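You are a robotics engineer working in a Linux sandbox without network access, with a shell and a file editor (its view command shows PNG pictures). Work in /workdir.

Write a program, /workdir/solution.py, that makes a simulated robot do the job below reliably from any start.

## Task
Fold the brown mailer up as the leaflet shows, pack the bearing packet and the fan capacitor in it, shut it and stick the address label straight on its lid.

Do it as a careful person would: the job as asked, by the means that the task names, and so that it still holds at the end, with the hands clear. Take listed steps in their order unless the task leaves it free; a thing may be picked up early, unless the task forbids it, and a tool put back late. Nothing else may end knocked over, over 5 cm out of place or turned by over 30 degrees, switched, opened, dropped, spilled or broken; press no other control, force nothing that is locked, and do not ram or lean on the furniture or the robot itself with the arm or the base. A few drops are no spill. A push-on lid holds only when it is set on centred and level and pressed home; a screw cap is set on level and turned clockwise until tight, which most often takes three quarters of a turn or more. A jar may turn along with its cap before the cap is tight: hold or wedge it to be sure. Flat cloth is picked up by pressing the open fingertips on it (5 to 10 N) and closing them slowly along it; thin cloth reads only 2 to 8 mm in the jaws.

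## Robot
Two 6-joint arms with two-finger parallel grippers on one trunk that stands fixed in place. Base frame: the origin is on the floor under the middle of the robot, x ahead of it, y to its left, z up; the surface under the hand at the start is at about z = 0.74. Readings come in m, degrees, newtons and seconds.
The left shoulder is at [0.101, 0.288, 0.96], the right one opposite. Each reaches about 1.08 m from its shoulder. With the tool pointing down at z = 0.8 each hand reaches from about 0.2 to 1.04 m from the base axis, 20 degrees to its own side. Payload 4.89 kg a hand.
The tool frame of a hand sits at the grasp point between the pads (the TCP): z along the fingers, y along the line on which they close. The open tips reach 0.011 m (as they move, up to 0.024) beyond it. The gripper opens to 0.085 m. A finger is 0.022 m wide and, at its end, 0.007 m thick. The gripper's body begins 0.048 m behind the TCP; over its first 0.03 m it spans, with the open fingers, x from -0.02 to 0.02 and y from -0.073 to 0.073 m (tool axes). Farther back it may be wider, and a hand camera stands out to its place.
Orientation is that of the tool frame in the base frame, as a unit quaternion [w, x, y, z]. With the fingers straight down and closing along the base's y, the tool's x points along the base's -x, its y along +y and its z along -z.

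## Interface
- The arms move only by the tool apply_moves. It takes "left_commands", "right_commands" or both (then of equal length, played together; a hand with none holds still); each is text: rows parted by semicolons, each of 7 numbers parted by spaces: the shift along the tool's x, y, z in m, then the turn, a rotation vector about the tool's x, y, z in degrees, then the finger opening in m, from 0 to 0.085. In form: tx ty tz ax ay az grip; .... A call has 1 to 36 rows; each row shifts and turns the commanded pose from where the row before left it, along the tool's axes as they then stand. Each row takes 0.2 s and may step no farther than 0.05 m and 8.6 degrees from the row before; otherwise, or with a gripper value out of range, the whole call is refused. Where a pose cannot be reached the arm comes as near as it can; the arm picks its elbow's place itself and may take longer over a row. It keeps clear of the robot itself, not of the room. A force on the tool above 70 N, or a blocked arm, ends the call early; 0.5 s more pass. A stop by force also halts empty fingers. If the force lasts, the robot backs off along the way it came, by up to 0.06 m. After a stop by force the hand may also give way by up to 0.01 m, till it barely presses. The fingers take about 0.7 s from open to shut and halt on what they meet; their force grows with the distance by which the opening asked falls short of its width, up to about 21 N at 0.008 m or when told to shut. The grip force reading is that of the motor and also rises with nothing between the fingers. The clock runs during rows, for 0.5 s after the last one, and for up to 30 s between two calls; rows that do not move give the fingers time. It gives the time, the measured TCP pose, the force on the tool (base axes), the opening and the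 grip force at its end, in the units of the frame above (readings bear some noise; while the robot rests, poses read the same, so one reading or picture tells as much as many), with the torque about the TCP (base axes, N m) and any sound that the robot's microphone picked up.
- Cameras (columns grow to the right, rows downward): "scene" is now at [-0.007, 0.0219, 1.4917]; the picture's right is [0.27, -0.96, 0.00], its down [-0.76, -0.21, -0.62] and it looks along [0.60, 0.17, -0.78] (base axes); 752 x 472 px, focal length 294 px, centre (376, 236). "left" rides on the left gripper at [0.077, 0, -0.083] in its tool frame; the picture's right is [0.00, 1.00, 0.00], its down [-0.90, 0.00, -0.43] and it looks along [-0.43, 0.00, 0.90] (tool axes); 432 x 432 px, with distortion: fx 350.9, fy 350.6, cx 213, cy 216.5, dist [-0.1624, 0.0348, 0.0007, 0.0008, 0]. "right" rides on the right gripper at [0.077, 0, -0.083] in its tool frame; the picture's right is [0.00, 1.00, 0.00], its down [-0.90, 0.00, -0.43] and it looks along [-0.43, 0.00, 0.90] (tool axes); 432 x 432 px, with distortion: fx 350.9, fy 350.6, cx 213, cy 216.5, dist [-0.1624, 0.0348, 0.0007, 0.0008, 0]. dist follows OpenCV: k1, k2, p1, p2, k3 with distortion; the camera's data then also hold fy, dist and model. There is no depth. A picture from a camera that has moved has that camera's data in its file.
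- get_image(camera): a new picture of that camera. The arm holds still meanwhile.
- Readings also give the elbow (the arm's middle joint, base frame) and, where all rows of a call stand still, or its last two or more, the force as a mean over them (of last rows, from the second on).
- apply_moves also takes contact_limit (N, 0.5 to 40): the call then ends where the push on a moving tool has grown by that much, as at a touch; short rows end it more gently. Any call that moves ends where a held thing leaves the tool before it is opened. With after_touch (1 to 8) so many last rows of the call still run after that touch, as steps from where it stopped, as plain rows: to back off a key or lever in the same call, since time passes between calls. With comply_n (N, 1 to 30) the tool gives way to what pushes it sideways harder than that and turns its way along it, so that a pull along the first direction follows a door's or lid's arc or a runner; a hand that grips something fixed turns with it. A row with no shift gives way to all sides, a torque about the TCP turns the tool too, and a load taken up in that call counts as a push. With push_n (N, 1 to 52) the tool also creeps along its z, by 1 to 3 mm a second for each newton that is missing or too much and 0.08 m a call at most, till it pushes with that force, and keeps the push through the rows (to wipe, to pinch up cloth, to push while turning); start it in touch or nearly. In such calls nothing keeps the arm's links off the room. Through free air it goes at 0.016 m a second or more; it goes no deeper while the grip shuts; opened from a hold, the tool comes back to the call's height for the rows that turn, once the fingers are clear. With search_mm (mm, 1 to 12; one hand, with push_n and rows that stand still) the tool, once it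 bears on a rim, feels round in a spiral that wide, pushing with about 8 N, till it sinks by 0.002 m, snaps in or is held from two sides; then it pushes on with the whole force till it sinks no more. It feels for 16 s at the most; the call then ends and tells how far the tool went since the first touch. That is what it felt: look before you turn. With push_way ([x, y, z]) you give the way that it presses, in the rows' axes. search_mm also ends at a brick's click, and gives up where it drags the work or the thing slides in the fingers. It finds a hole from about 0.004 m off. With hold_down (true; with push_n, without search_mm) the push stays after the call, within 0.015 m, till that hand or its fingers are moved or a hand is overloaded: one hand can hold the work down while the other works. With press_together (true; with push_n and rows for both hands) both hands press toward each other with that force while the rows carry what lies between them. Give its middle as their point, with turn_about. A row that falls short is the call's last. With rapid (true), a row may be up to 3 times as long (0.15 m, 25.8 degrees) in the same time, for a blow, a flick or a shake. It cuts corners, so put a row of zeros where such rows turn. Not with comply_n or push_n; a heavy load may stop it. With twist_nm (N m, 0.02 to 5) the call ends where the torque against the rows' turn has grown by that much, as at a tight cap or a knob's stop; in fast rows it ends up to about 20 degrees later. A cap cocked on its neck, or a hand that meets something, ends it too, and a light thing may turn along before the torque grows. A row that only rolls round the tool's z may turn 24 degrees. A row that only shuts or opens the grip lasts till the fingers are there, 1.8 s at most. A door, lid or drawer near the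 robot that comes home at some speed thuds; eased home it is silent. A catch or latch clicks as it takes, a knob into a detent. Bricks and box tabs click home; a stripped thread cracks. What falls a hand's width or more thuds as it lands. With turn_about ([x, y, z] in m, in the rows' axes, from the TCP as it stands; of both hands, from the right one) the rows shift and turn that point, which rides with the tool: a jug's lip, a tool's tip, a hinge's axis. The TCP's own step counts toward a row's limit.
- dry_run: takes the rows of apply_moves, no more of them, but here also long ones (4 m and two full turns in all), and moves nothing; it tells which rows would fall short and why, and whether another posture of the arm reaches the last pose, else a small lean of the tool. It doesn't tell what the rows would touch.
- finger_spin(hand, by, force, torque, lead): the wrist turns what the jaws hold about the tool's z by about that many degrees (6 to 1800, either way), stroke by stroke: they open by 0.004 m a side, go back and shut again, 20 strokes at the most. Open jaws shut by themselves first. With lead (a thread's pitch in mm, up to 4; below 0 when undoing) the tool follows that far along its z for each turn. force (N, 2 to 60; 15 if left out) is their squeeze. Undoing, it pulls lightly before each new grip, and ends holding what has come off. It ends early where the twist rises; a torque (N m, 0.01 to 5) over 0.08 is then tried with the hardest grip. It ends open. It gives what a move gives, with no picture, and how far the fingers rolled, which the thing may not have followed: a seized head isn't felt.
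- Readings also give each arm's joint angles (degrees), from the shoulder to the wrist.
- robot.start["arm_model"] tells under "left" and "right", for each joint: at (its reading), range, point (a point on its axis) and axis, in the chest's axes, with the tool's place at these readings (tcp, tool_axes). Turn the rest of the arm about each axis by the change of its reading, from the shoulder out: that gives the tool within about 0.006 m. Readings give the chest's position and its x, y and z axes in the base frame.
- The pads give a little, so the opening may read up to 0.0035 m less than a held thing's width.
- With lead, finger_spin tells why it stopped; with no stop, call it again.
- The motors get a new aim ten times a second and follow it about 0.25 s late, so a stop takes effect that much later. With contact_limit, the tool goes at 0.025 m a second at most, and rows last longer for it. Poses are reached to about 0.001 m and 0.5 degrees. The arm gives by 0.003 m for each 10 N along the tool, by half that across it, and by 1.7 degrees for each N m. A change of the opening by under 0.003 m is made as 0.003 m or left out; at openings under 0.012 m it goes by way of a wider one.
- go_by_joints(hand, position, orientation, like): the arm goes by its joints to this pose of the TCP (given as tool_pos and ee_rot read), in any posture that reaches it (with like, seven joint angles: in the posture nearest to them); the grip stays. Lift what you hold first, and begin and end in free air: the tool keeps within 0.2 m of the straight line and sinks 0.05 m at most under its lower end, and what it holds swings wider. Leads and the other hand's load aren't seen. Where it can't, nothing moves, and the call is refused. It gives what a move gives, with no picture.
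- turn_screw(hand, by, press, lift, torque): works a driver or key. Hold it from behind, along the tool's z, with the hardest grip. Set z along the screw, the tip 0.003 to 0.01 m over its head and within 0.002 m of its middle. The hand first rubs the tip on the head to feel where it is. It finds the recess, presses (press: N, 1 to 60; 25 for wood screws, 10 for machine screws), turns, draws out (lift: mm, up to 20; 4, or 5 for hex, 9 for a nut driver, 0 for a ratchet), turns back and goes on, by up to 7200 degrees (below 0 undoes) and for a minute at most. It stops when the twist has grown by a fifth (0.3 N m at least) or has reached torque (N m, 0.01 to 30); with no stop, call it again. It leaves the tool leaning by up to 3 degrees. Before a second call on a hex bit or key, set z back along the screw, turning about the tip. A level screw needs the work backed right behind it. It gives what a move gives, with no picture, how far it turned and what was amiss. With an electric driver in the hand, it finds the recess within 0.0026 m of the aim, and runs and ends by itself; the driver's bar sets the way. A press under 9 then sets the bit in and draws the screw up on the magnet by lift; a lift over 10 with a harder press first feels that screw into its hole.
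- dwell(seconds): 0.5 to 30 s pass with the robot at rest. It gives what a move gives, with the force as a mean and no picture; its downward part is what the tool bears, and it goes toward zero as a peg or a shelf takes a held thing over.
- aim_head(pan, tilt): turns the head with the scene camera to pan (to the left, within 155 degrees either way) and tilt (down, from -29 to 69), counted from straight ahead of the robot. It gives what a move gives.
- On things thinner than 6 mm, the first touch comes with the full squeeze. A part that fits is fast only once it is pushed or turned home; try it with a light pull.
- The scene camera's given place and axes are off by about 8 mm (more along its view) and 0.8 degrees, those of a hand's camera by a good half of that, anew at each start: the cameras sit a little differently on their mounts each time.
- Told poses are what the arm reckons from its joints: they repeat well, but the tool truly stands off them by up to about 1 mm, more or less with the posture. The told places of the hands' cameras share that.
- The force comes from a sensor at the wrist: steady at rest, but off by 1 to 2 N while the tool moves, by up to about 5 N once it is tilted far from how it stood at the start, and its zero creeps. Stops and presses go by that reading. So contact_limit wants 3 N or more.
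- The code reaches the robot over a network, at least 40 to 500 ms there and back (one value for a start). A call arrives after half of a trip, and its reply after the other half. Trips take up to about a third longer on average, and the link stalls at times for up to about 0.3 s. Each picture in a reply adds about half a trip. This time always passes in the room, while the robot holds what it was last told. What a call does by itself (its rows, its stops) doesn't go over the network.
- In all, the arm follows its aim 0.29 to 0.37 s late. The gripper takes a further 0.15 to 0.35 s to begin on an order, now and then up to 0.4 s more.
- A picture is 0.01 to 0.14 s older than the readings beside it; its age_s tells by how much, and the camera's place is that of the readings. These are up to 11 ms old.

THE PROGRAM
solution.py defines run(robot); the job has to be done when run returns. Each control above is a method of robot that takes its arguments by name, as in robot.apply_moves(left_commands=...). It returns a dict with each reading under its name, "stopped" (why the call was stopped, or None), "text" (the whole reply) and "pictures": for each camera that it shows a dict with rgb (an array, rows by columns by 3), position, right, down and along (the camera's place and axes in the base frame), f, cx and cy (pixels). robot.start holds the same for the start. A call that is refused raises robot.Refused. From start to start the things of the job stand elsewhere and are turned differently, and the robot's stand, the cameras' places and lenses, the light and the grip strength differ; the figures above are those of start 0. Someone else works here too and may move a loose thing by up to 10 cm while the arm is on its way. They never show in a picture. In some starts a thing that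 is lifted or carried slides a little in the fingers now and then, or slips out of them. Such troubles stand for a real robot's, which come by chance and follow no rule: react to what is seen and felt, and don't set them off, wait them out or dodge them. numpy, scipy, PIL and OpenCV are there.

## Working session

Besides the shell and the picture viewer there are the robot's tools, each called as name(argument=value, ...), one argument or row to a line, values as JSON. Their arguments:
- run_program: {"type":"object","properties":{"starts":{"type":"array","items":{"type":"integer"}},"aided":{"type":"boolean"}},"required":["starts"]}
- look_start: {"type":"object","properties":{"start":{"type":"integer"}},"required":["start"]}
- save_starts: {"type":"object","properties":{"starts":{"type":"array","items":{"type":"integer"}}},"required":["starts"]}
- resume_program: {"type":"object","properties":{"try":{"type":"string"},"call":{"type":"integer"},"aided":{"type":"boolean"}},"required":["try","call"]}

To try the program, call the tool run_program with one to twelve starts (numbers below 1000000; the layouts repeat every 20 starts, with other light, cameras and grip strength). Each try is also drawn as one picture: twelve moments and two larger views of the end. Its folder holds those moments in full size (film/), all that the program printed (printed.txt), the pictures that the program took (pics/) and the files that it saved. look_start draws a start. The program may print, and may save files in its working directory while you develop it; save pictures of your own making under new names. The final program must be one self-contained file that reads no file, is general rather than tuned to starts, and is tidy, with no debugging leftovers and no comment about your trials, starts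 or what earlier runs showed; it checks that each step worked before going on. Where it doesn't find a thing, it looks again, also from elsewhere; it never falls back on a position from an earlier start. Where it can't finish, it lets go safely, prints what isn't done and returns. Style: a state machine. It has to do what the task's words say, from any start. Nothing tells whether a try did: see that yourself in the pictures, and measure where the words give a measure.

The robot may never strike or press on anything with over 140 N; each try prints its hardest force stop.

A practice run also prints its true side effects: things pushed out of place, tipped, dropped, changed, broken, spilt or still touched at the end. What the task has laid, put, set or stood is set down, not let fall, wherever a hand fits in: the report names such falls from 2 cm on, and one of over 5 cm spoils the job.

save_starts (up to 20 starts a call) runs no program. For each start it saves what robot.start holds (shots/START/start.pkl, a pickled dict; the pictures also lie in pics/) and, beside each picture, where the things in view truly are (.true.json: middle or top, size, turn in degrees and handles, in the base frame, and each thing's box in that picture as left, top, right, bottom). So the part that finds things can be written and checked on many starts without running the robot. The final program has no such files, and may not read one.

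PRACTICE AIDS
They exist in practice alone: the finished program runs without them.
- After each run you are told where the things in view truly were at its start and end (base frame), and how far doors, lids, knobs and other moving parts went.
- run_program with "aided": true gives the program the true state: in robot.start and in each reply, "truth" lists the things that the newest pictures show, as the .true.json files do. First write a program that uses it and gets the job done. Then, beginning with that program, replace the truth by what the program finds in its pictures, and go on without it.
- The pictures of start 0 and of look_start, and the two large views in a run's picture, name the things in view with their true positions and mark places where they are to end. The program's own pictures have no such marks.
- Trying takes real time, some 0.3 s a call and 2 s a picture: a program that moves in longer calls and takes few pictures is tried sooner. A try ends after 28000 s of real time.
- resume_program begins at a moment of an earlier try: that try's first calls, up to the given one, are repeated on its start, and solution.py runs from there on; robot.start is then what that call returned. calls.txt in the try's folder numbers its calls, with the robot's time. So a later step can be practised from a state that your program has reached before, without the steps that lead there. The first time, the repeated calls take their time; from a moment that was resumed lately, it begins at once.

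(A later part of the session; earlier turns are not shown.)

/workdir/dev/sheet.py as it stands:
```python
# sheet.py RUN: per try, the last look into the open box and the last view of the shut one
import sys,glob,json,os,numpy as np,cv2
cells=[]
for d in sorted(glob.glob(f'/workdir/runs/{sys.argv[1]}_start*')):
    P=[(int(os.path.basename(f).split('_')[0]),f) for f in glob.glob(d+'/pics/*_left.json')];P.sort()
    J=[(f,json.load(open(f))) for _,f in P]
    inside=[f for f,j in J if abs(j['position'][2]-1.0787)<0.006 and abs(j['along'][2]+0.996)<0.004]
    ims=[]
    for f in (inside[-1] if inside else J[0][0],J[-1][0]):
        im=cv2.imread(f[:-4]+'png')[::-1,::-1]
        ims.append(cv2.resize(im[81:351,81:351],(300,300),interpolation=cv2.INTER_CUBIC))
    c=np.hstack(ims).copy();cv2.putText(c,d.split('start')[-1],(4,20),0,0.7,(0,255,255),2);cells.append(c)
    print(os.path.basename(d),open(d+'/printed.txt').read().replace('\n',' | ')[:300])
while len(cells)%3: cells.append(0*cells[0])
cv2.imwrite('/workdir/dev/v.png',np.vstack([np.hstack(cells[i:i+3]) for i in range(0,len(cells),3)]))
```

View /workdir/dev/v.png

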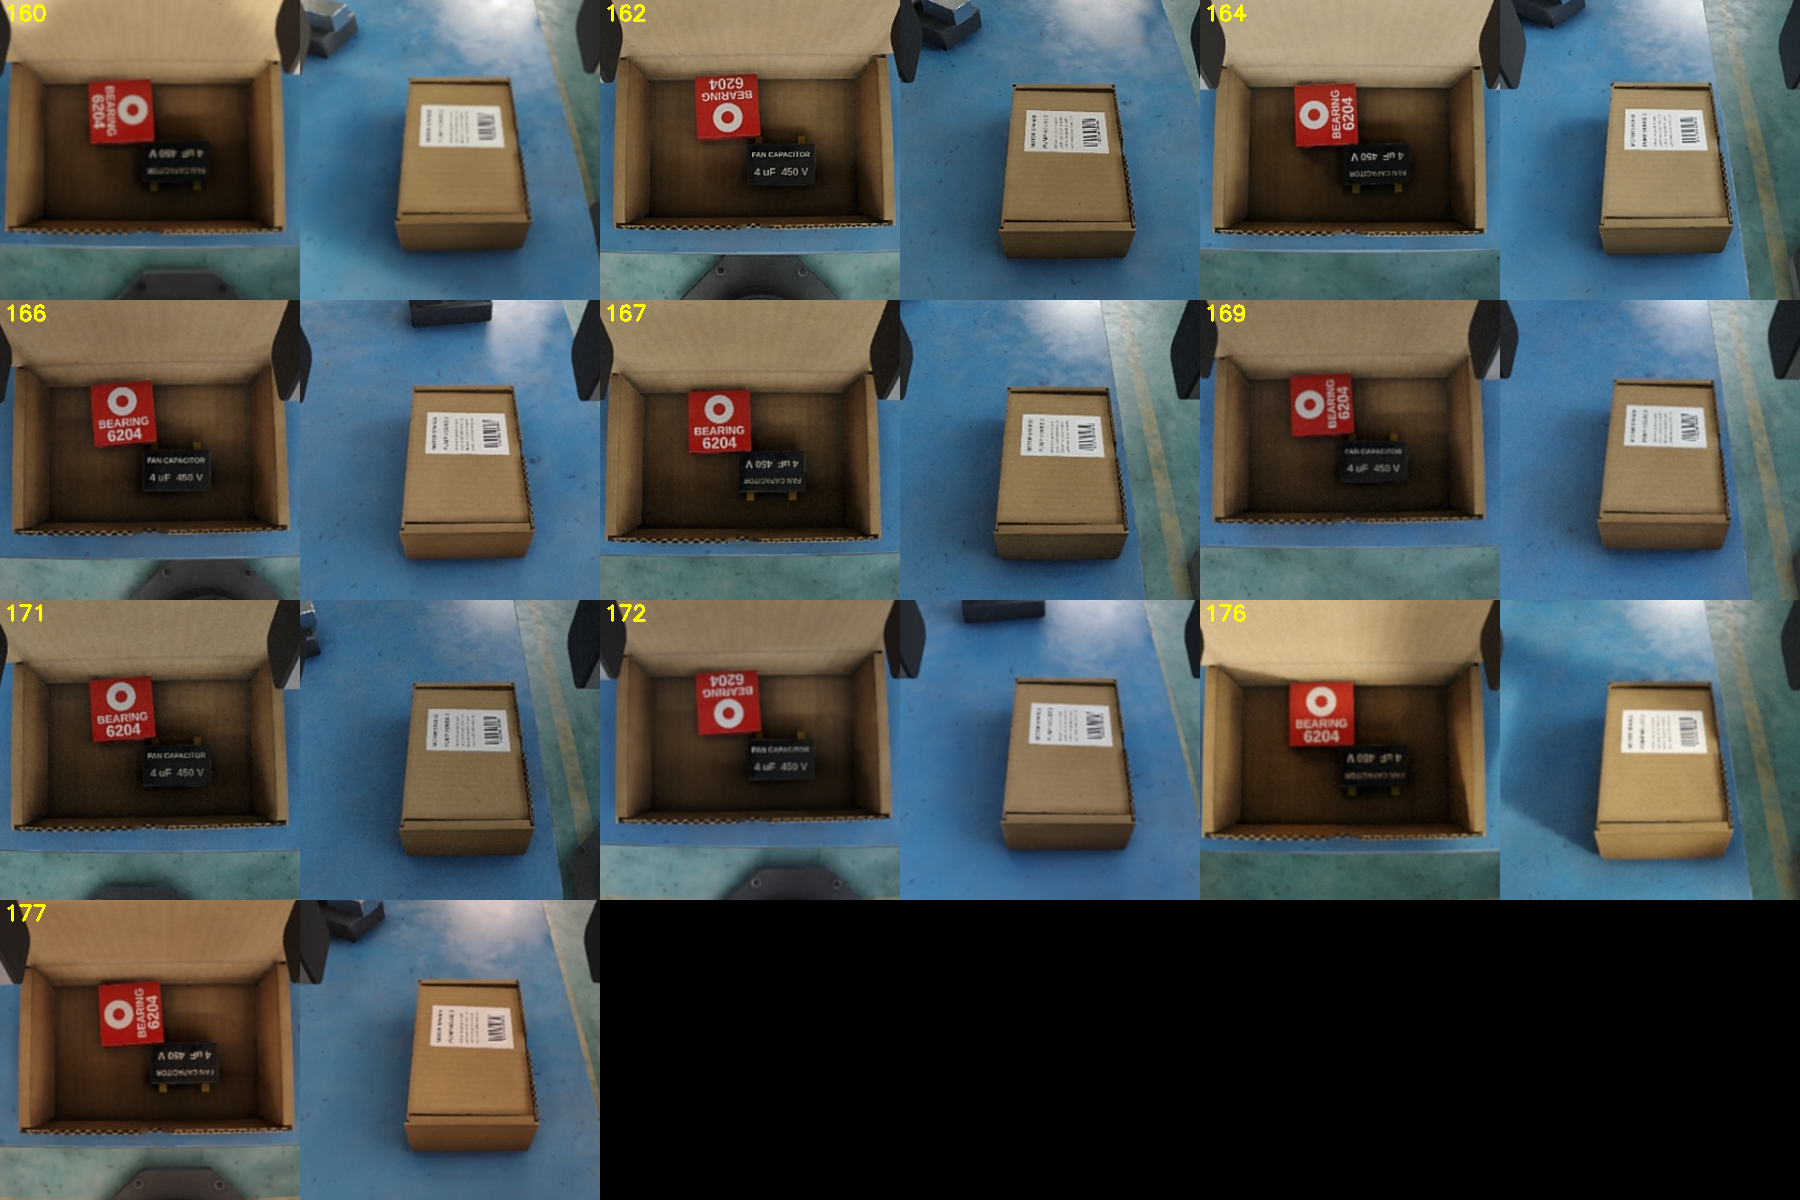

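run_program(
  starts=[161,163,165,168,170,173,174,175,178,179],
)

```text
start 161: the program ran to its end; ended at 911 s after 417 calls; force stops 0; side effects: none; picture: runs/117_start161/film.png
truly, at the start (base frame, m): brown mailer middle [0.728, 0.023, 0.741], turned 26.0 degrees; bearing packet middle [0.544, 0.485, 0.749], turned 132.0 degrees; brown mailer inside top [0.727, 0.027, 0.743], turned 26.0 degrees; fan capacitor middle [0.737, 0.407, 0.749], turned -172.0 degrees; address label middle [0.585, -0.279, 0.81], turned -124.0 degrees; brown mailer left front ear middle [0.659, -0.113, 0.741], turned to -0.0 degrees (shut 90.0, open 0.0); label feeder middle [0.63, -0.31, 0.792], turned -124.0 degrees; brown mailer right lid wing middle [0.745, 0.239, 0.741], turned to 0.0 degrees (shut 90.0, open 0.0); brown mailer tuck flap middle [0.608, 0.267, 0.741], turned to -0.0 degrees (shut 90.0, open 0.0); brown mailer left outer wall middle [0.612, -0.034, 0.741], turned to 0.0 degrees (shut 90.0, open 0.0); brown mailer left wall top middle [0.581, -0.05, 0.741], turned to 0.0 degrees (shut 90.0, open 0.0); brown mailer left inner wall middle [0.55, -0.065, 0.741], turned to 0.0 degrees (shut 90.0, open 0.0); brown mailer front wall middle [0.77, -0.06, 0.741], turned to 0.0 degrees (shut 90.0, open 0.0); brown mailer lid middle [0.647, 0.189, 0.741], turned to -0.0 degrees (shut 90.0, open 0.0); brown mailer right back ear middle [0.797, 0.16, 0.741], turned to 0.0 degrees (shut 90.0, open 0.0); brown mailer left back ear middle [0.578, 0.051, 0.741], turned to 0.0 degrees (shut 90.0, open 0.0)
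truly, at the end (base frame, m): address label middle [0.552, 0.058, 0.804], turned -90.0 degrees; label feeder middle [0.63, -0.31, 0.792], turned -124.0 degrees; brown mailer left wall top middle [0.553, 0.179, 0.805], turned to 81.7 degrees (shut 90.0, open 0.0); brown mailer left outer wall middle [0.553, 0.182, 0.773], turned to 89.6 degrees (shut 90.0, open 0.0); brown mailer left inner wall middle [0.553, 0.175, 0.774], turned to 97.6 degrees (shut 90.0, open 0.0); brown mailer left lid wing middle [0.553, 0.171, 0.779], turned to 89.0 degrees (shut 90.0, open 0.0)
truly, parts that move: brown mailer left front ear turns from 90 (shut) to 0 (open) degrees: -0 at the start, -34.5 to 144 on the way, 89.5 at the end; brown mailer right lid wing turns from 90 (shut) to 0 (open) degrees: 0 at the start, 0 to 96.3 on the way, 89 at the end; brown mailer tuck flap turns from 90 (shut) to 0 (open) degrees: -0 at the start, -0 to 107.8 on the way, 88.2 at the end; brown mailer left outer wall turns from 90 (shut) to 0 (open) degrees: 0 at the start, 0 to 90.4 on the way, 89.6 at the end; brown mailer left wall top turns from 90 (shut) to 0 (open) degrees: 0 at the start, 0 to 95.9 on the way, 81.7 at the end; brown mailer left inner wall turns from 90 (shut) to 0 (open) degrees: 0 at the start, -0.2 to 109 on the way, 97.6 at the end; brown mailer front wall turns from 90 (shut) to 0 (open) degrees: 0 at the start, -1.5 to 148.5 on the way, 89.4 at the end; brown mailer lid turns from 90 (shut) to 0 (open) degrees: -0 at the start, -0 to 91.3 on the way, 91.3 at the end

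start 163: the program ran to its end; ended at 1051 s after 466 calls; force stops 0; side effects: none; picture: runs/117_start163/film.png
truly, at the start (base frame, m): brown mailer middle [0.717, 0.12, 0.741], turned -171.0 degrees; bearing packet middle [0.726, 0.363, 0.749], turned 16.0 degrees; brown mailer inside top [0.718, 0.116, 0.743], turned -171.0 degrees; fan capacitor middle [0.606, 0.441, 0.749], turned -56.0 degrees; address label middle [0.562, -0.246, 0.81], turned -69.0 degrees; label feeder middle [0.613, -0.227, 0.792], turned -69.0 degrees; brown mailer right lid wing middle [0.638, -0.081, 0.741], turned to 0.0 degrees (shut 90.0, open 0.0); brown mailer right back ear middle [0.611, 0.009, 0.741], turned to 0.0 degrees (shut 90.0, open 0.0); brown mailer lid middle [0.747, -0.062, 0.741], turned to -0.0 degrees (shut 90.0, open 0.0); brown mailer right inner wall middle [0.521, 0.087, 0.741], turned to 0.0 degrees (shut 90.0, open 0.0); brown mailer right wall top middle [0.555, 0.093, 0.741], turned to 0.0 degrees (shut 90.0, open 0.0); brown mailer tuck flap middle [0.761, -0.149, 0.741], turned to -0.0 degrees (shut 90.0, open 0.0); brown mailer right outer wall middle [0.589, 0.098, 0.741], turned to 0.0 degrees (shut 90.0, open 0.0); brown mailer back wall middle [0.732, 0.028, 0.741], turned to -0.0 degrees (shut 90.0, open 0.0); brown mailer right front ear middle [0.582, 0.19, 0.741], turned to -0.0 degrees (shut 90.0, open 0.0); brown mailer front wall middle [0.702, 0.211, 0.741], turned to 0.0 degrees (shut 90.0, open 0.0)
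truly, at the end (base frame, m): address label middle [0.551, 0.068, 0.804], turned -91.0 degrees; brown mailer left wall top middle [0.552, 0.187, 0.805], turned to 83.7 degrees (shut 90.0, open 0.0); label feeder middle [0.613, -0.227, 0.792], turned -69.0 degrees; brown mailer left outer wall middle [0.552, 0.191, 0.773], turned to 89.6 degrees (shut 90.0, open 0.0); brown mailer left inner wall middle [0.552, 0.183, 0.774], turned to 95.6 degrees (shut 90.0, open 0.0); brown mailer left lid wing middle [0.552, 0.179, 0.779], turned to 89.0 degrees (shut 90.0, open 0.0)
truly, parts that move: brown mailer right lid wing turns from 90 (shut) to 0 (open) degrees: 0 at the start, 0 to 95.3 on the way, 89 at the end; brown mailer right back ear turns from 90 (shut) to 0 (open) degrees: 0 at the start, -32.3 to 145.5 on the way, 89.5 at the end; brown mailer lid turns from 90 (shut) to 0 (open) degrees: -0 at the start, -0 to 91.3 on the way, 91.3 at the end; brown mailer right inner wall turns from 90 (shut) to 0 (open) degrees: 0 at the start, 0 to 107.7 on the way, 96.9 at the end; brown mailer right wall top turns from 90 (shut) to 0 (open) degrees: 0 at the start, 0 to 99 on the way, 82.5 at the end; brown mailer tuck flap turns from 90 (shut) to 0 (open) degrees: -0 at the start, -0 to 108.4 on the way, 88.3 at the end; brown mailer right outer wall turns from 90 (shut) to 0 (open) degrees: 0 at the start, -0.2 to 90.2 on the way, 89.6 at the end; brown mailer back wall turns from 90 (shut) to 0 (open) degrees: -0 at the start, -0.5 to 149.2 on the way, 90.9 at the end
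bring_to_edge: the fan capacitor is not in the fingers

start 165: the program ran to its end; ended at 870 s after 416 calls; force stops 0; side effects: none; picture: runs/117_start165/film.png
truly, at the start (base frame, m): brown mailer middle [0.65, 0.256, 0.741], turned -100.0 degrees; bearing packet middle [0.669, 0.552, 0.749], turned -132.0 degrees; brown mailer inside top [0.654, 0.256, 0.743], turned -100.0 degrees; fan capacitor middle [0.881, 0.46, 0.749], turned 125.0 degrees; address label middle [0.792, -0.137, 0.81], turned -97.0 degrees; brown mailer left front ear middle [0.581, 0.393, 0.741], turned to -0.0 degrees (shut 90.0, open 0.0); brown mailer right inner wall middle [0.615, 0.06, 0.741], turned to 0.0 degrees (shut 90.0, open 0.0); brown mailer left inner wall middle [0.685, 0.452, 0.741], turned to 0.0 degrees (shut 90.0, open 0.0); brown mailer right wall top middle [0.621, 0.094, 0.741], turned to 0.0 degrees (shut 90.0, open 0.0); brown mailer left wall top middle [0.679, 0.419, 0.741], turned to 0.0 degrees (shut 90.0, open 0.0); brown mailer left outer wall middle [0.672, 0.384, 0.741], turned to 0.0 degrees (shut 90.0, open 0.0); brown mailer right outer wall middle [0.627, 0.128, 0.741], turned to 0.0 degrees (shut 90.0, open 0.0); brown mailer front wall middle [0.558, 0.273, 0.741], turned to 0.0 degrees (shut 90.0, open 0.0); brown mailer right front ear middle [0.538, 0.152, 0.741], turned to -0.0 degrees (shut 90.0, open 0.0); brown mailer right back ear middle [0.719, 0.12, 0.741], turned to 0.0 degrees (shut 90.0, open 0.0); brown mailer left back ear middle [0.761, 0.361, 0.741], turned to 0.0 degrees (shut 90.0, open 0.0)
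truly, at the end (base frame, m): address label middle [0.589, 0.064, 0.804], turned -90.0 degrees; brown mailer left wall top middle [0.591, 0.184, 0.805], turned to 82.2 degrees (shut 90.0, open 0.0); brown mailer left outer wall middle [0.591, 0.187, 0.773], turned to 89.6 degrees (shut 90.0, open 0.0); brown mailer left inner wall middle [0.591, 0.18, 0.774], turned to 97.1 degrees (shut 90.0, open 0.0); brown mailer left lid wing middle [0.592, 0.176, 0.779], turned to 89.0 degrees (shut 90.0, open 0.0)
truly, parts that move: brown mailer left front ear turns from 90 (shut) to 0 (open) degrees: -0 at the start, -27.9 to 145.2 on the way, 89.5 at the end; brown mailer right inner wall turns from 90 (shut) to 0 (open) degrees: 0 at the start, 0 to 102.8 on the way, 95.5 at the end; brown mailer left inner wall turns from 90 (shut) to 0 (open) degrees: 0 at the start, 0 to 108.8 on the way, 97.1 at the end; brown mailer right wall top turns from 90 (shut) to 0 (open) degrees: 0 at the start, 0 to 98.6 on the way, 83.8 at the end; brown mailer left wall top turns from 90 (shut) to 0 (open) degrees: 0 at the start, 0 to 96.9 on the way, 82.2 at the end; brown mailer left outer wall turns from 90 (shut) to 0 (open) degrees: 0 at the start, 0 to 90.4 on the way, 89.6 at the end; brown mailer right outer wall turns from 90 (shut) to 0 (open) degrees: 0 at the start, -0.2 to 90.3 on the way, 89.6 at the end; brown mailer front wall turns from 90 (shut) to 0 (open) degrees: 0 at the start, -0.5 to 146.8 on the way, 89.4 at the end

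start 168: the program ran to its end; ended at 906 s after 434 calls; force stops 0; side effects: none; picture: runs/117_start168/film.png
truly, at the start (base frame, m): brown mailer middle [0.635, 0.062, 0.741], turned -103.0 degrees; bearing packet middle [0.93, 0.15, 0.749], turned -27.0 degrees; brown mailer inside top [0.638, 0.062, 0.743], turned -103.0 degrees; fan capacitor middle [0.868, 0.31, 0.749], turned -43.0 degrees; address label middle [0.825, -0.233, 0.81], turned -87.0 degrees; brown mailer right inner wall middle [0.59, -0.132, 0.741], turned to 0.0 degrees (shut 90.0, open 0.0); brown mailer right wall top middle [0.598, -0.098, 0.741], turned to 0.0 degrees (shut 90.0, open 0.0); brown mailer right outer wall middle [0.606, -0.064, 0.741], turned to 0.0 degrees (shut 90.0, open 0.0); brown mailer right front ear middle [0.518, -0.036, 0.741], turned to -0.0 degrees (shut 90.0, open 0.0); brown mailer right back ear middle [0.697, -0.077, 0.741], turned to 0.0 degrees (shut 90.0, open 0.0); brown mailer left inner wall middle [0.679, 0.257, 0.741], turned to 0.0 degrees (shut 90.0, open 0.0); brown mailer front wall middle [0.544, 0.083, 0.741], turned to 0.0 degrees (shut 90.0, open 0.0); brown mailer left wall top middle [0.671, 0.223, 0.741], turned to 0.0 degrees (shut 90.0, open 0.0); brown mailer left outer wall middle [0.664, 0.189, 0.741], turned to 0.0 degrees (shut 90.0, open 0.0); brown mailer back wall middle [0.725, 0.042, 0.741], turned to -0.0 degrees (shut 90.0, open 0.0); brown mailer right lid wing middle [0.791, -0.086, 0.741], turned to 0.0 degrees (shut 90.0, open 0.0)
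truly, at the end (base frame, m): address label middle [0.592, 0.067, 0.804], turned -91.0 degrees; brown mailer left wall top middle [0.592, 0.185, 0.805], turned to 83.2 degrees (shut 90.0, open 0.0); brown mailer left outer wall middle [0.592, 0.189, 0.773], turned to 89.6 degrees (shut 90.0, open 0.0); brown mailer left inner wall middle [0.592, 0.182, 0.774], turned to 96.1 degrees (shut 90.0, open 0.0); brown mailer left lid wing middle [0.592, 0.178, 0.779], turned to 89.0 degrees (shut 90.0, open 0.0)
truly, parts that move: brown mailer right inner wall turns from 90 (shut) to 0 (open) degrees: 0 at the start, 0 to 108.1 on the way, 96.6 at the end; brown mailer right wall top turns from 90 (shut) to 0 (open) degrees: 0 at the start, 0 to 99.7 on the way, 82.7 at the end; brown mailer right outer wall turns from 90 (shut) to 0 (open) degrees: 0 at the start, -0.2 to 90.4 on the way, 89.6 at the end; brown mailer right front ear turns from 90 (shut) to 0 (open) degrees: -0 at the start, -31.8 to 144.3 on the way, 89.5 at the end; brown mailer right back ear turns from 90 (shut) to 0 (open) degrees: 0 at the start, -38.2 to 144.8 on the way, 89.6 at the end; brown mailer left inner wall turns from 90 (shut) to 0 (open) degrees: 0 at the start, 0 to 108.4 on the way, 96.1 at the end; brown mailer front wall turns from 90 (shut) to 0 (open) degrees: 0 at the start, -1 to 147.9 on the way, 89.4 at the end; brown mailer left wall top turns from 90 (shut) to 0 (open) degrees: 0 at the start, 0 to 97.5 on the way, 83.2 at the end
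bring_to_edge: the bearing packet is not in the fingers

start 170: the program ran to its end; ended at 855 s after 391 calls; force stops 0; side effects: none; picture: runs/117_start170/film.png
truly, at the start (base frame, m): brown mailer middle [0.713, 0.056, 0.741], turned -124.0 degrees; bearing packet middle [0.62, 0.395, 0.749], turned 1.0 degrees; brown mailer inside top [0.717, 0.054, 0.743], turned -124.0 degrees; fan capacitor middle [0.784, 0.376, 0.749], turned 58.0 degrees; address label middle [0.882, -0.254, 0.81], turned -64.0 degrees; brown mailer right inner wall middle [0.601, -0.108, 0.741], turned to 0.0 degrees (shut 90.0, open 0.0); brown mailer right wall top middle [0.62, -0.08, 0.741], turned to 0.0 degrees (shut 90.0, open 0.0); brown mailer right outer wall middle [0.64, -0.051, 0.741], turned to 0.0 degrees (shut 90.0, open 0.0); brown mailer right front ear middle [0.569, 0.007, 0.741], turned to -0.0 degrees (shut 90.0, open 0.0); brown mailer right back ear middle [0.72, -0.097, 0.741], turned to 0.0 degrees (shut 90.0, open 0.0); brown mailer left front ear middle [0.707, 0.209, 0.741], turned to -0.0 degrees (shut 90.0, open 0.0); brown mailer right lid wing middle [0.804, -0.14, 0.741], turned to 0.0 degrees (shut 90.0, open 0.0); brown mailer front wall middle [0.637, 0.108, 0.741], turned to 0.0 degrees (shut 90.0, open 0.0); brown mailer left inner wall middle [0.826, 0.221, 0.741], turned to 0.0 degrees (shut 90.0, open 0.0); brown mailer back wall middle [0.79, 0.004, 0.741], turned to -0.0 degrees (shut 90.0, open 0.0); brown mailer left wall top middle [0.806, 0.192, 0.741], turned to 0.0 degrees (shut 90.0, open 0.0)
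truly, at the end (base frame, m): address label middle [0.64, 0.06, 0.804], turned -91.0 degrees; brown mailer left wall top middle [0.642, 0.178, 0.805], turned to 83.7 degrees (shut 90.0, open 0.0)
truly, parts that move: brown mailer right inner wall turns from 90 (shut) to 0 (open) degrees: 0 at the start, 0 to 105.1 on the way, 96.1 at the end; brown mailer right wall top turns from 90 (shut) to 0 (open) degrees: 0 at the start, 0 to 99.4 on the way, 83.3 at the end; brown mailer right outer wall turns from 90 (shut) to 0 (open) degrees: 0 at the start, -0.2 to 90.4 on the way, 89.6 at the end; brown mailer right front ear turns from 90 (shut) to 0 (open) degrees: -0 at the start, -35.7 to 144.1 on the way, 89.5 at the end; brown mailer right back ear turns from 90 (shut) to 0 (open) degrees: 0 at the start, -30.4 to 144.1 on the way, 89.6 at the end; brown mailer left front ear turns from 90 (shut) to 0 (open) degrees: -0 at the start, -35.7 to 143.3 on the way, 89.5 at the end; brown mailer right lid wing turns from 90 (shut) to 0 (open) degrees: 0 at the start, 0 to 95.6 on the way, 89 at the end; brown mailer front wall turns from 90 (shut) to 0 (open) degrees: 0 at the start, -1.4 to 148.8 on the way, 89.4 at the end

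start 173: the program ran to its end; ended at 952 s after 426 calls; force stops 0; side effects: none; picture: runs/117_start173/film.png
truly, at the start (base frame, m): brown mailer middle [0.624, 0.017, 0.741], turned -64.0 degrees; bearing packet middle [0.633, 0.322, 0.749], turned -167.0 degrees; brown mailer inside top [0.628, 0.019, 0.743], turned -64.0 degrees; fan capacitor middle [0.78, 0.321, 0.749], turned 145.0 degrees; address label middle [0.737, -0.273, 0.81], turned -60.0 degrees; brown mailer right front ear middle [0.595, -0.133, 0.741], turned to -0.0 degrees (shut 90.0, open 0.0); brown mailer left inner wall middle [0.538, 0.197, 0.741], turned to 0.0 degrees (shut 90.0, open 0.0); brown mailer front wall middle [0.541, -0.023, 0.741], turned to 0.0 degrees (shut 90.0, open 0.0); brown mailer left wall top middle [0.553, 0.166, 0.741], turned to 0.0 degrees (shut 90.0, open 0.0); brown mailer right outer wall middle [0.681, -0.1, 0.741], turned to 0.0 degrees (shut 90.0, open 0.0); brown mailer right wall top middle [0.696, -0.131, 0.741], turned to 0.0 degrees (shut 90.0, open 0.0); brown mailer left outer wall middle [0.568, 0.134, 0.741], turned to 0.0 degrees (shut 90.0, open 0.0); brown mailer right inner wall middle [0.711, -0.162, 0.741], turned to 0.0 degrees (shut 90.0, open 0.0); brown mailer left front ear middle [0.488, 0.088, 0.741], turned to -0.0 degrees (shut 90.0, open 0.0); brown mailer left back ear middle [0.654, 0.167, 0.741], turned to 0.0 degrees (shut 90.0, open 0.0); label feeder middle [0.785, -0.245, 0.792], turned -60.0 degrees
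truly, at the end (base frame, m): address label middle [0.593, 0.062, 0.804], turned -90.0 degrees; brown mailer left wall top middle [0.592, 0.18, 0.805], turned to 80.6 degrees (shut 90.0, open 0.0); brown mailer left outer wall middle [0.592, 0.184, 0.773], turned to 89.6 degrees (shut 90.0, open 0.0); brown mailer left inner wall middle [0.592, 0.177, 0.775], turned to 98.7 degrees (shut 90.0, open 0.0); brown mailer left lid wing middle [0.593, 0.173, 0.779], turned to 89.0 degrees (shut 90.0, open 0.0)
truly, parts that move: brown mailer right front ear turns from 90 (shut) to 0 (open) degrees: -0 at the start, -38.4 to 143.1 on the way, 89.5 at the end; brown mailer left inner wall turns from 90 (shut) to 0 (open) degrees: 0 at the start, 0 to 109.4 on the way, 98.7 at the end; brown mailer front wall turns from 90 (shut) to 0 (open) degrees: 0 at the start, -1.2 to 149.4 on the way, 89.3 at the end; brown mailer left wall top turns from 90 (shut) to 0 (open) degrees: 0 at the start, 0 to 93.9 on the way, 80.6 at the end; brown mailer right outer wall turns from 90 (shut) to 0 (open) degrees: 0 at the start, -0.2 to 90.2 on the way, 89.6 at the end; brown mailer right wall top turns from 90 (shut) to 0 (open) degrees: 0 at the start, 0 to 98.4 on the way, 82.2 at the end; brown mailer left outer wall turns from 90 (shut) to 0 (open) degrees: 0 at the start, 0 to 90.4 on the way, 89.6 at the end; brown mailer right inner wall turns from 90 (shut) to 0 (open) degrees: 0 at the start, 0 to 109.7 on the way, 97.1 at the end

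start 174: the program ran to its end; ended at 971 s after 446 calls; force stops 0; side effects: none; picture: runs/117_start174/film.png
truly, at the start (base frame, m): brown mailer middle [0.699, -0.147, 0.741], turned 73.0 degrees; bearing packet middle [0.567, 0.123, 0.749], turned 88.0 degrees; brown mailer inside top [0.696, -0.146, 0.743], turned 73.0 degrees; fan capacitor middle [0.724, 0.217, 0.749], turned -34.0 degrees; address label middle [0.809, -0.424, 0.81], turned -83.0 degrees; brown mailer left back ear middle [0.576, -0.238, 0.741], turned to 0.0 degrees (shut 90.0, open 0.0); brown mailer left wall top middle [0.652, -0.305, 0.741], turned to 0.0 degrees (shut 90.0, open 0.0); brown mailer left outer wall middle [0.662, -0.272, 0.741], turned to 0.0 degrees (shut 90.0, open 0.0); brown mailer left inner wall middle [0.642, -0.338, 0.741], turned to 0.0 degrees (shut 90.0, open 0.0); brown mailer left lid wing middle [0.49, -0.199, 0.741], turned to 0.0 degrees (shut 90.0, open 0.0); brown mailer left front ear middle [0.752, -0.291, 0.741], turned to -0.0 degrees (shut 90.0, open 0.0); brown mailer back wall middle [0.61, -0.12, 0.741], turned to -0.0 degrees (shut 90.0, open 0.0); brown mailer right lid wing middle [0.554, 0.012, 0.741], turned to 0.0 degrees (shut 90.0, open 0.0); brown mailer right back ear middle [0.647, -0.004, 0.741], turned to 0.0 degrees (shut 90.0, open 0.0); brown mailer lid middle [0.523, -0.094, 0.741], turned to -0.0 degrees (shut 90.0, open 0.0); brown mailer front wall middle [0.788, -0.174, 0.741], turned to 0.0 degrees (shut 90.0, open 0.0)
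truly, at the end (base frame, m): address label middle [0.554, 0.069, 0.804], turned -90.0 degrees; brown mailer left wall top middle [0.55, 0.184, 0.805], turned to 82.9 degrees (shut 90.0, open 0.0); brown mailer left outer wall middle [0.55, 0.187, 0.773], turned to 89.6 degrees (shut 90.0, open 0.0); brown mailer left inner wall middle [0.55, 0.18, 0.774], turned to 96.4 degrees (shut 90.0, open 0.0); brown mailer left lid wing middle [0.551, 0.176, 0.779], turned to 89.0 degrees (shut 90.0, open 0.0)
truly, parts that move: brown mailer left back ear turns from 90 (shut) to 0 (open) degrees: 0 at the start, -28 to 144.5 on the way, 89.6 at the end; brown mailer left wall top turns from 90 (shut) to 0 (open) degrees: 0 at the start, 0 to 95.6 on the way, 82.9 at the end; brown mailer left outer wall turns from 90 (shut) to 0 (open) degrees: 0 at the start, 0 to 90.3 on the way, 89.6 at the end; brown mailer left inner wall turns from 90 (shut) to 0 (open) degrees: 0 at the start, -0.1 to 107.4 on the way, 96.4 at the end; brown mailer left lid wing turns from 90 (shut) to 0 (open) degrees: 0 at the start, 0 to 93.4 on the way, 89 at the end; brown mailer left front ear turns from 90 (shut) to 0 (open) degrees: -0 at the start, -33.5 to 142.8 on the way, 89.5 at the end; brown mailer back wall turns from 90 (shut) to 0 (open) degrees: -0 at the start, -0.4 to 148.1 on the way, 90.7 at the end; brown mailer right lid wing turns from 90 (shut) to 0 (open) degrees: 0 at the start, 0 to 95.9 on the way, 89 at the end

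start 175: the program ran to its end; ended at 918 s after 390 calls; force stops 0; side effects: none; picture: runs/117_start175/film.png
truly, at the start (base frame, m): brown mailer middle [0.631, 0.03, 0.741], turned -115.0 degrees; bearing packet middle [0.618, 0.33, 0.749], turned -152.0 degrees; brown mailer inside top [0.634, 0.028, 0.743], turned -115.0 degrees; fan capacitor middle [0.727, 0.376, 0.749], turned 120.0 degrees; address label middle [0.748, -0.281, 0.81], turned -81.0 degrees; brown mailer right inner wall middle [0.546, -0.15, 0.741], turned to 0.0 degrees (shut 90.0, open 0.0); brown mailer right wall top middle [0.561, -0.119, 0.741], turned to 0.0 degrees (shut 90.0, open 0.0); brown mailer right back ear middle [0.662, -0.12, 0.741], turned to 0.0 degrees (shut 90.0, open 0.0); brown mailer right outer wall middle [0.576, -0.088, 0.741], turned to 0.0 degrees (shut 90.0, open 0.0); brown mailer left front ear middle [0.6, 0.18, 0.741], turned to -0.0 degrees (shut 90.0, open 0.0); label feeder middle [0.803, -0.272, 0.792], turned -81.0 degrees; brown mailer right lid wing middle [0.752, -0.149, 0.741], turned to 0.0 degrees (shut 90.0, open 0.0); brown mailer right front ear middle [0.496, -0.042, 0.741], turned to -0.0 degrees (shut 90.0, open 0.0); brown mailer left inner wall middle [0.715, 0.21, 0.741], turned to 0.0 degrees (shut 90.0, open 0.0); brown mailer left wall top middle [0.701, 0.179, 0.741], turned to 0.0 degrees (shut 90.0, open 0.0); brown mailer left outer wall middle [0.686, 0.148, 0.741], turned to 0.0 degrees (shut 90.0, open 0.0)
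truly, at the end (base frame, m): address label middle [0.591, 0.059, 0.804], turned -91.0 degrees; brown mailer left wall top middle [0.592, 0.177, 0.805], turned to 82.5 degrees (shut 90.0, open 0.0); brown mailer left outer wall middle [0.592, 0.18, 0.773], turned to 89.6 degrees (shut 90.0, open 0.0)
truly, parts that move: brown mailer right inner wall turns from 90 (shut) to 0 (open) degrees: 0 at the start, 0 to 99.4 on the way, 94.6 at the end; brown mailer right wall top turns from 90 (shut) to 0 (open) degrees: 0 at the start, 0 to 99.8 on the way, 84.7 at the end; brown mailer right back ear turns from 90 (shut) to 0 (open) degrees: 0 at the start, -30.8 to 141.8 on the way, 89.6 at the end; brown mailer right outer wall turns from 90 (shut) to 0 (open) degrees: 0 at the start, -0.2 to 90.4 on the way, 89.6 at the end; brown mailer left front ear turns from 90 (shut) to 0 (open) degrees: -0 at the start, -30.4 to 145.9 on the way, 89.5 at the end; brown mailer right lid wing turns from 90 (shut) to 0 (open) degrees: 0 at the start, 0 to 96.8 on the way, 89 at the end; brown mailer right front ear turns from 90 (shut) to 0 (open) degrees: -0 at the start, -30.4 to 144.7 on the way, 89.5 at the end; brown mailer left inner wall turns from 90 (shut) to 0 (open) degrees: 0 at the start, 0 to 109.8 on the way, 96.8 at the end

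start 178: the program ran to its end; ended at 804 s after 389 calls; force stops 0; side effects: none; picture: runs/117_start178/film.png
truly, at the start (base frame, m): brown mailer middle [0.614, 0.072, 0.741], turned -123.0 degrees; bearing packet middle [0.538, 0.375, 0.749], turned 17.0 degrees; brown mailer inside top [0.617, 0.069, 0.743], turned -123.0 degrees; fan capacitor middle [0.644, 0.333, 0.749], turned -66.0 degrees; address label middle [0.789, -0.25, 0.81], turned -100.0 degrees; brown mailer right inner wall middle [0.505, -0.096, 0.741], turned to 0.0 degrees (shut 90.0, open 0.0); brown mailer right wall top middle [0.524, -0.067, 0.741], turned to 0.0 degrees (shut 90.0, open 0.0); brown mailer right back ear middle [0.624, -0.081, 0.741], turned to 0.0 degrees (shut 90.0, open 0.0); brown mailer right outer wall middle [0.543, -0.038, 0.741], turned to 0.0 degrees (shut 90.0, open 0.0); brown mailer left front ear middle [0.603, 0.224, 0.741], turned to -0.0 degrees (shut 90.0, open 0.0); brown mailer right lid wing middle [0.709, -0.122, 0.741], turned to 0.0 degrees (shut 90.0, open 0.0); brown mailer right front ear middle [0.47, 0.019, 0.741], turned to -0.0 degrees (shut 90.0, open 0.0); brown mailer back wall middle [0.692, 0.021, 0.741], turned to -0.0 degrees (shut 90.0, open 0.0); brown mailer front wall middle [0.536, 0.122, 0.741], turned to 0.0 degrees (shut 90.0, open 0.0); brown mailer left inner wall middle [0.722, 0.239, 0.741], turned to 0.0 degrees (shut 90.0, open 0.0); brown mailer left wall top middle [0.703, 0.21, 0.741], turned to 0.0 degrees (shut 90.0, open 0.0)
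truly, at the end (base frame, m): address label middle [0.546, 0.061, 0.804], turned -91.0 degrees; brown mailer left wall top middle [0.55, 0.181, 0.805], turned to 82.0 degrees (shut 90.0, open 0.0); brown mailer left outer wall middle [0.55, 0.185, 0.773], turned to 89.6 degrees (shut 90.0, open 0.0); brown mailer left inner wall middle [0.55, 0.177, 0.774], turned to 97.3 degrees (shut 90.0, open 0.0); brown mailer left lid wing middle [0.55, 0.173, 0.779], turned to 89.0 degrees (shut 90.0, open 0.0)
truly, parts that move: brown mailer right inner wall turns from 90 (shut) to 0 (open) degrees: 0 at the start, 0 to 107.8 on the way, 96.1 at the end; brown mailer right wall top turns from 90 (shut) to 0 (open) degrees: 0 at the start, 0 to 99.7 on the way, 83.2 at the end; brown mailer right back ear turns from 90 (shut) to 0 (open) degrees: 0 at the start, -32.8 to 143.1 on the way, 89.6 at the end; brown mailer right outer wall turns from 90 (shut) to 0 (open) degrees: 0 at the start, -0.2 to 90.4 on the way, 89.6 at the end; brown mailer left front ear turns from 90 (shut) to 0 (open) degrees: -0 at the start, -29.1 to 144.7 on the way, 89.5 at the end; brown mailer right lid wing turns from 90 (shut) to 0 (open) degrees: 0 at the start, 0 to 95.5 on the way, 89 at the end; brown mailer right front ear turns from 90 (shut) to 0 (open) degrees: -0 at the start, -29.1 to 143.5 on the way, 89.5 at the end; brown mailer back wall turns from 90 (shut) to 0 (open) degrees: -0 at the start, -0.5 to 149.4 on the way, 90.9 at the end

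start 179: the program ran to its end; ended at 164 s after 93 calls; force stops 0; side effects: none; picture: runs/117_start179/film.png
truly, at the start (base frame, m): brown mailer middle [0.581, 0.209, 0.741], turned -78.0 degrees; bearing packet middle [0.721, 0.434, 0.749], turned 15.0 degrees; brown mailer inside top [0.585, 0.209, 0.743], turned -78.0 degrees; fan capacitor middle [0.624, 0.496, 0.749], turned 103.0 degrees; address label middle [0.598, -0.19, 0.81], turned -113.0 degrees; brown mailer left inner wall middle [0.54, 0.403, 0.741], turned to 0.0 degrees (shut 90.0, open 0.0); brown mailer right inner wall middle [0.622, 0.014, 0.741], turned to 0.0 degrees (shut 90.0, open 0.0); brown mailer right wall top middle [0.615, 0.047, 0.741], turned to 0.0 degrees (shut 90.0, open 0.0); brown mailer left wall top middle [0.547, 0.37, 0.741], turned to 0.0 degrees (shut 90.0, open 0.0); brown mailer right front ear middle [0.517, 0.07, 0.741], turned to -0.0 degrees (shut 90.0, open 0.0); brown mailer right outer wall middle [0.608, 0.081, 0.741], turned to 0.0 degrees (shut 90.0, open 0.0); brown mailer left outer wall middle [0.554, 0.336, 0.741], turned to 0.0 degrees (shut 90.0, open 0.0); brown mailer left front ear middle [0.466, 0.309, 0.741], turned to -0.0 degrees (shut 90.0, open 0.0); brown mailer left back ear middle [0.645, 0.347, 0.741], turned to 0.0 degrees (shut 90.0, open 0.0); brown mailer right back ear middle [0.696, 0.108, 0.741], turned to 0.0 degrees (shut 90.0, open 0.0); label feeder middle [0.648, -0.211, 0.792], turned -113.0 degrees
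truly, at the end (base frame, m): brown mailer middle [0.581, 0.209, 0.741], turned -78.0 degrees; bearing packet middle [0.721, 0.434, 0.749], turned 15.0 degrees; brown mailer inside top [0.585, 0.209, 0.743], turned -78.0 degrees; fan capacitor middle [0.624, 0.496, 0.749], turned 103.0 degrees; address label middle [0.598, -0.19, 0.81], turned -113.0 degrees; brown mailer left inner wall middle [0.54, 0.403, 0.741], turned to 0.0 degrees (shut 90.0, open 0.0); brown mailer left wall top middle [0.547, 0.37, 0.741], turned to 0.0 degrees (shut 90.0, open 0.0); brown mailer left outer wall middle [0.554, 0.336, 0.741], turned to 0.0 degrees (shut 90.0, open 0.0); brown mailer left front ear middle [0.466, 0.309, 0.741], turned to -0.0 degrees (shut 90.0, open 0.0); brown mailer left back ear middle [0.645, 0.347, 0.741], turned to 0.0 degrees (shut 90.0, open 0.0); brown mailer left lid wing middle [0.74, 0.355, 0.741], turned to 0.0 degrees (shut 90.0, open 0.0); label feeder middle [0.648, -0.211, 0.792], turned -113.0 degrees; brown mailer front wall middle [0.49, 0.189, 0.741], turned to 0.0 degrees (shut 90.0, open 0.0)
truly, parts that move: brown mailer left inner wall turns from 90 (shut) to 0 (open) degrees: 0 at the start, 0 to 0 on the way, 0 at the end; brown mailer right inner wall turns from 90 (shut) to 0 (open) degrees: 0 at the start, 0 to 0 on the way, 0 at the end; brown mailer right wall top turns from 90 (shut) to 0 (open) degrees: 0 at the start, 0 to 0 on the way, 0 at the end; brown mailer left wall top turns from 90 (shut) to 0 (open) degrees: 0 at the start, 0 to 0 on the way, 0 at the end; brown mailer right front ear turns from 90 (shut) to 0 (open) degrees: -0 at the start, -0 to -0 on the way, -0 at the end; brown mailer right outer wall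 turns from 90 (shut) to 0 (open) degrees: 0 at the start, 0 to 0 on the way, 0 at the end; brown mailer left outer wall turns from 90 (shut) to 0 (open) degrees: 0 at the start, 0 to 0 on the way, 0 at the end; brown mailer left front ear turns from 90 (shut) to 0 (open) degrees: -0 at the start, -0 to -0 on the way, -0 at the end
bring_to_edge: there is no room to turn the blank
bring_to_edge: there is no room to turn the blank
bring_to_edge: there is no room to turn the blank
bring_to_edge: there is no room to turn the blank
bring_to_edge: there is no room to turn the blank
Gave up at 'bring_to_edge'. Not done: folding, packing the bearing packet, packing the fan capacitor, shutting, labelling.
```

```bash
cd /workdir; python3 dev/sheet.py 117
```

```text
117_start161 
117_start163 bring_to_edge: the fan capacitor is not in the fingers | 
117_start165 
117_start168 bring_to_edge: the bearing packet is not in the fingers | 
117_start170 
117_start173 
117_start174 
117_start175 
117_start178 
117_start179 bring_to_edge: there is no room to turn the blank | bring_to_edge: there is no room to turn the blank | bring_to_edge: there is no room to turn the blank | bring_to_edge: there is no room to turn the blank | bring_to_edge: there is no room to turn the blank | Gave up at 'bring_to_edge'. Not done: fo
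```

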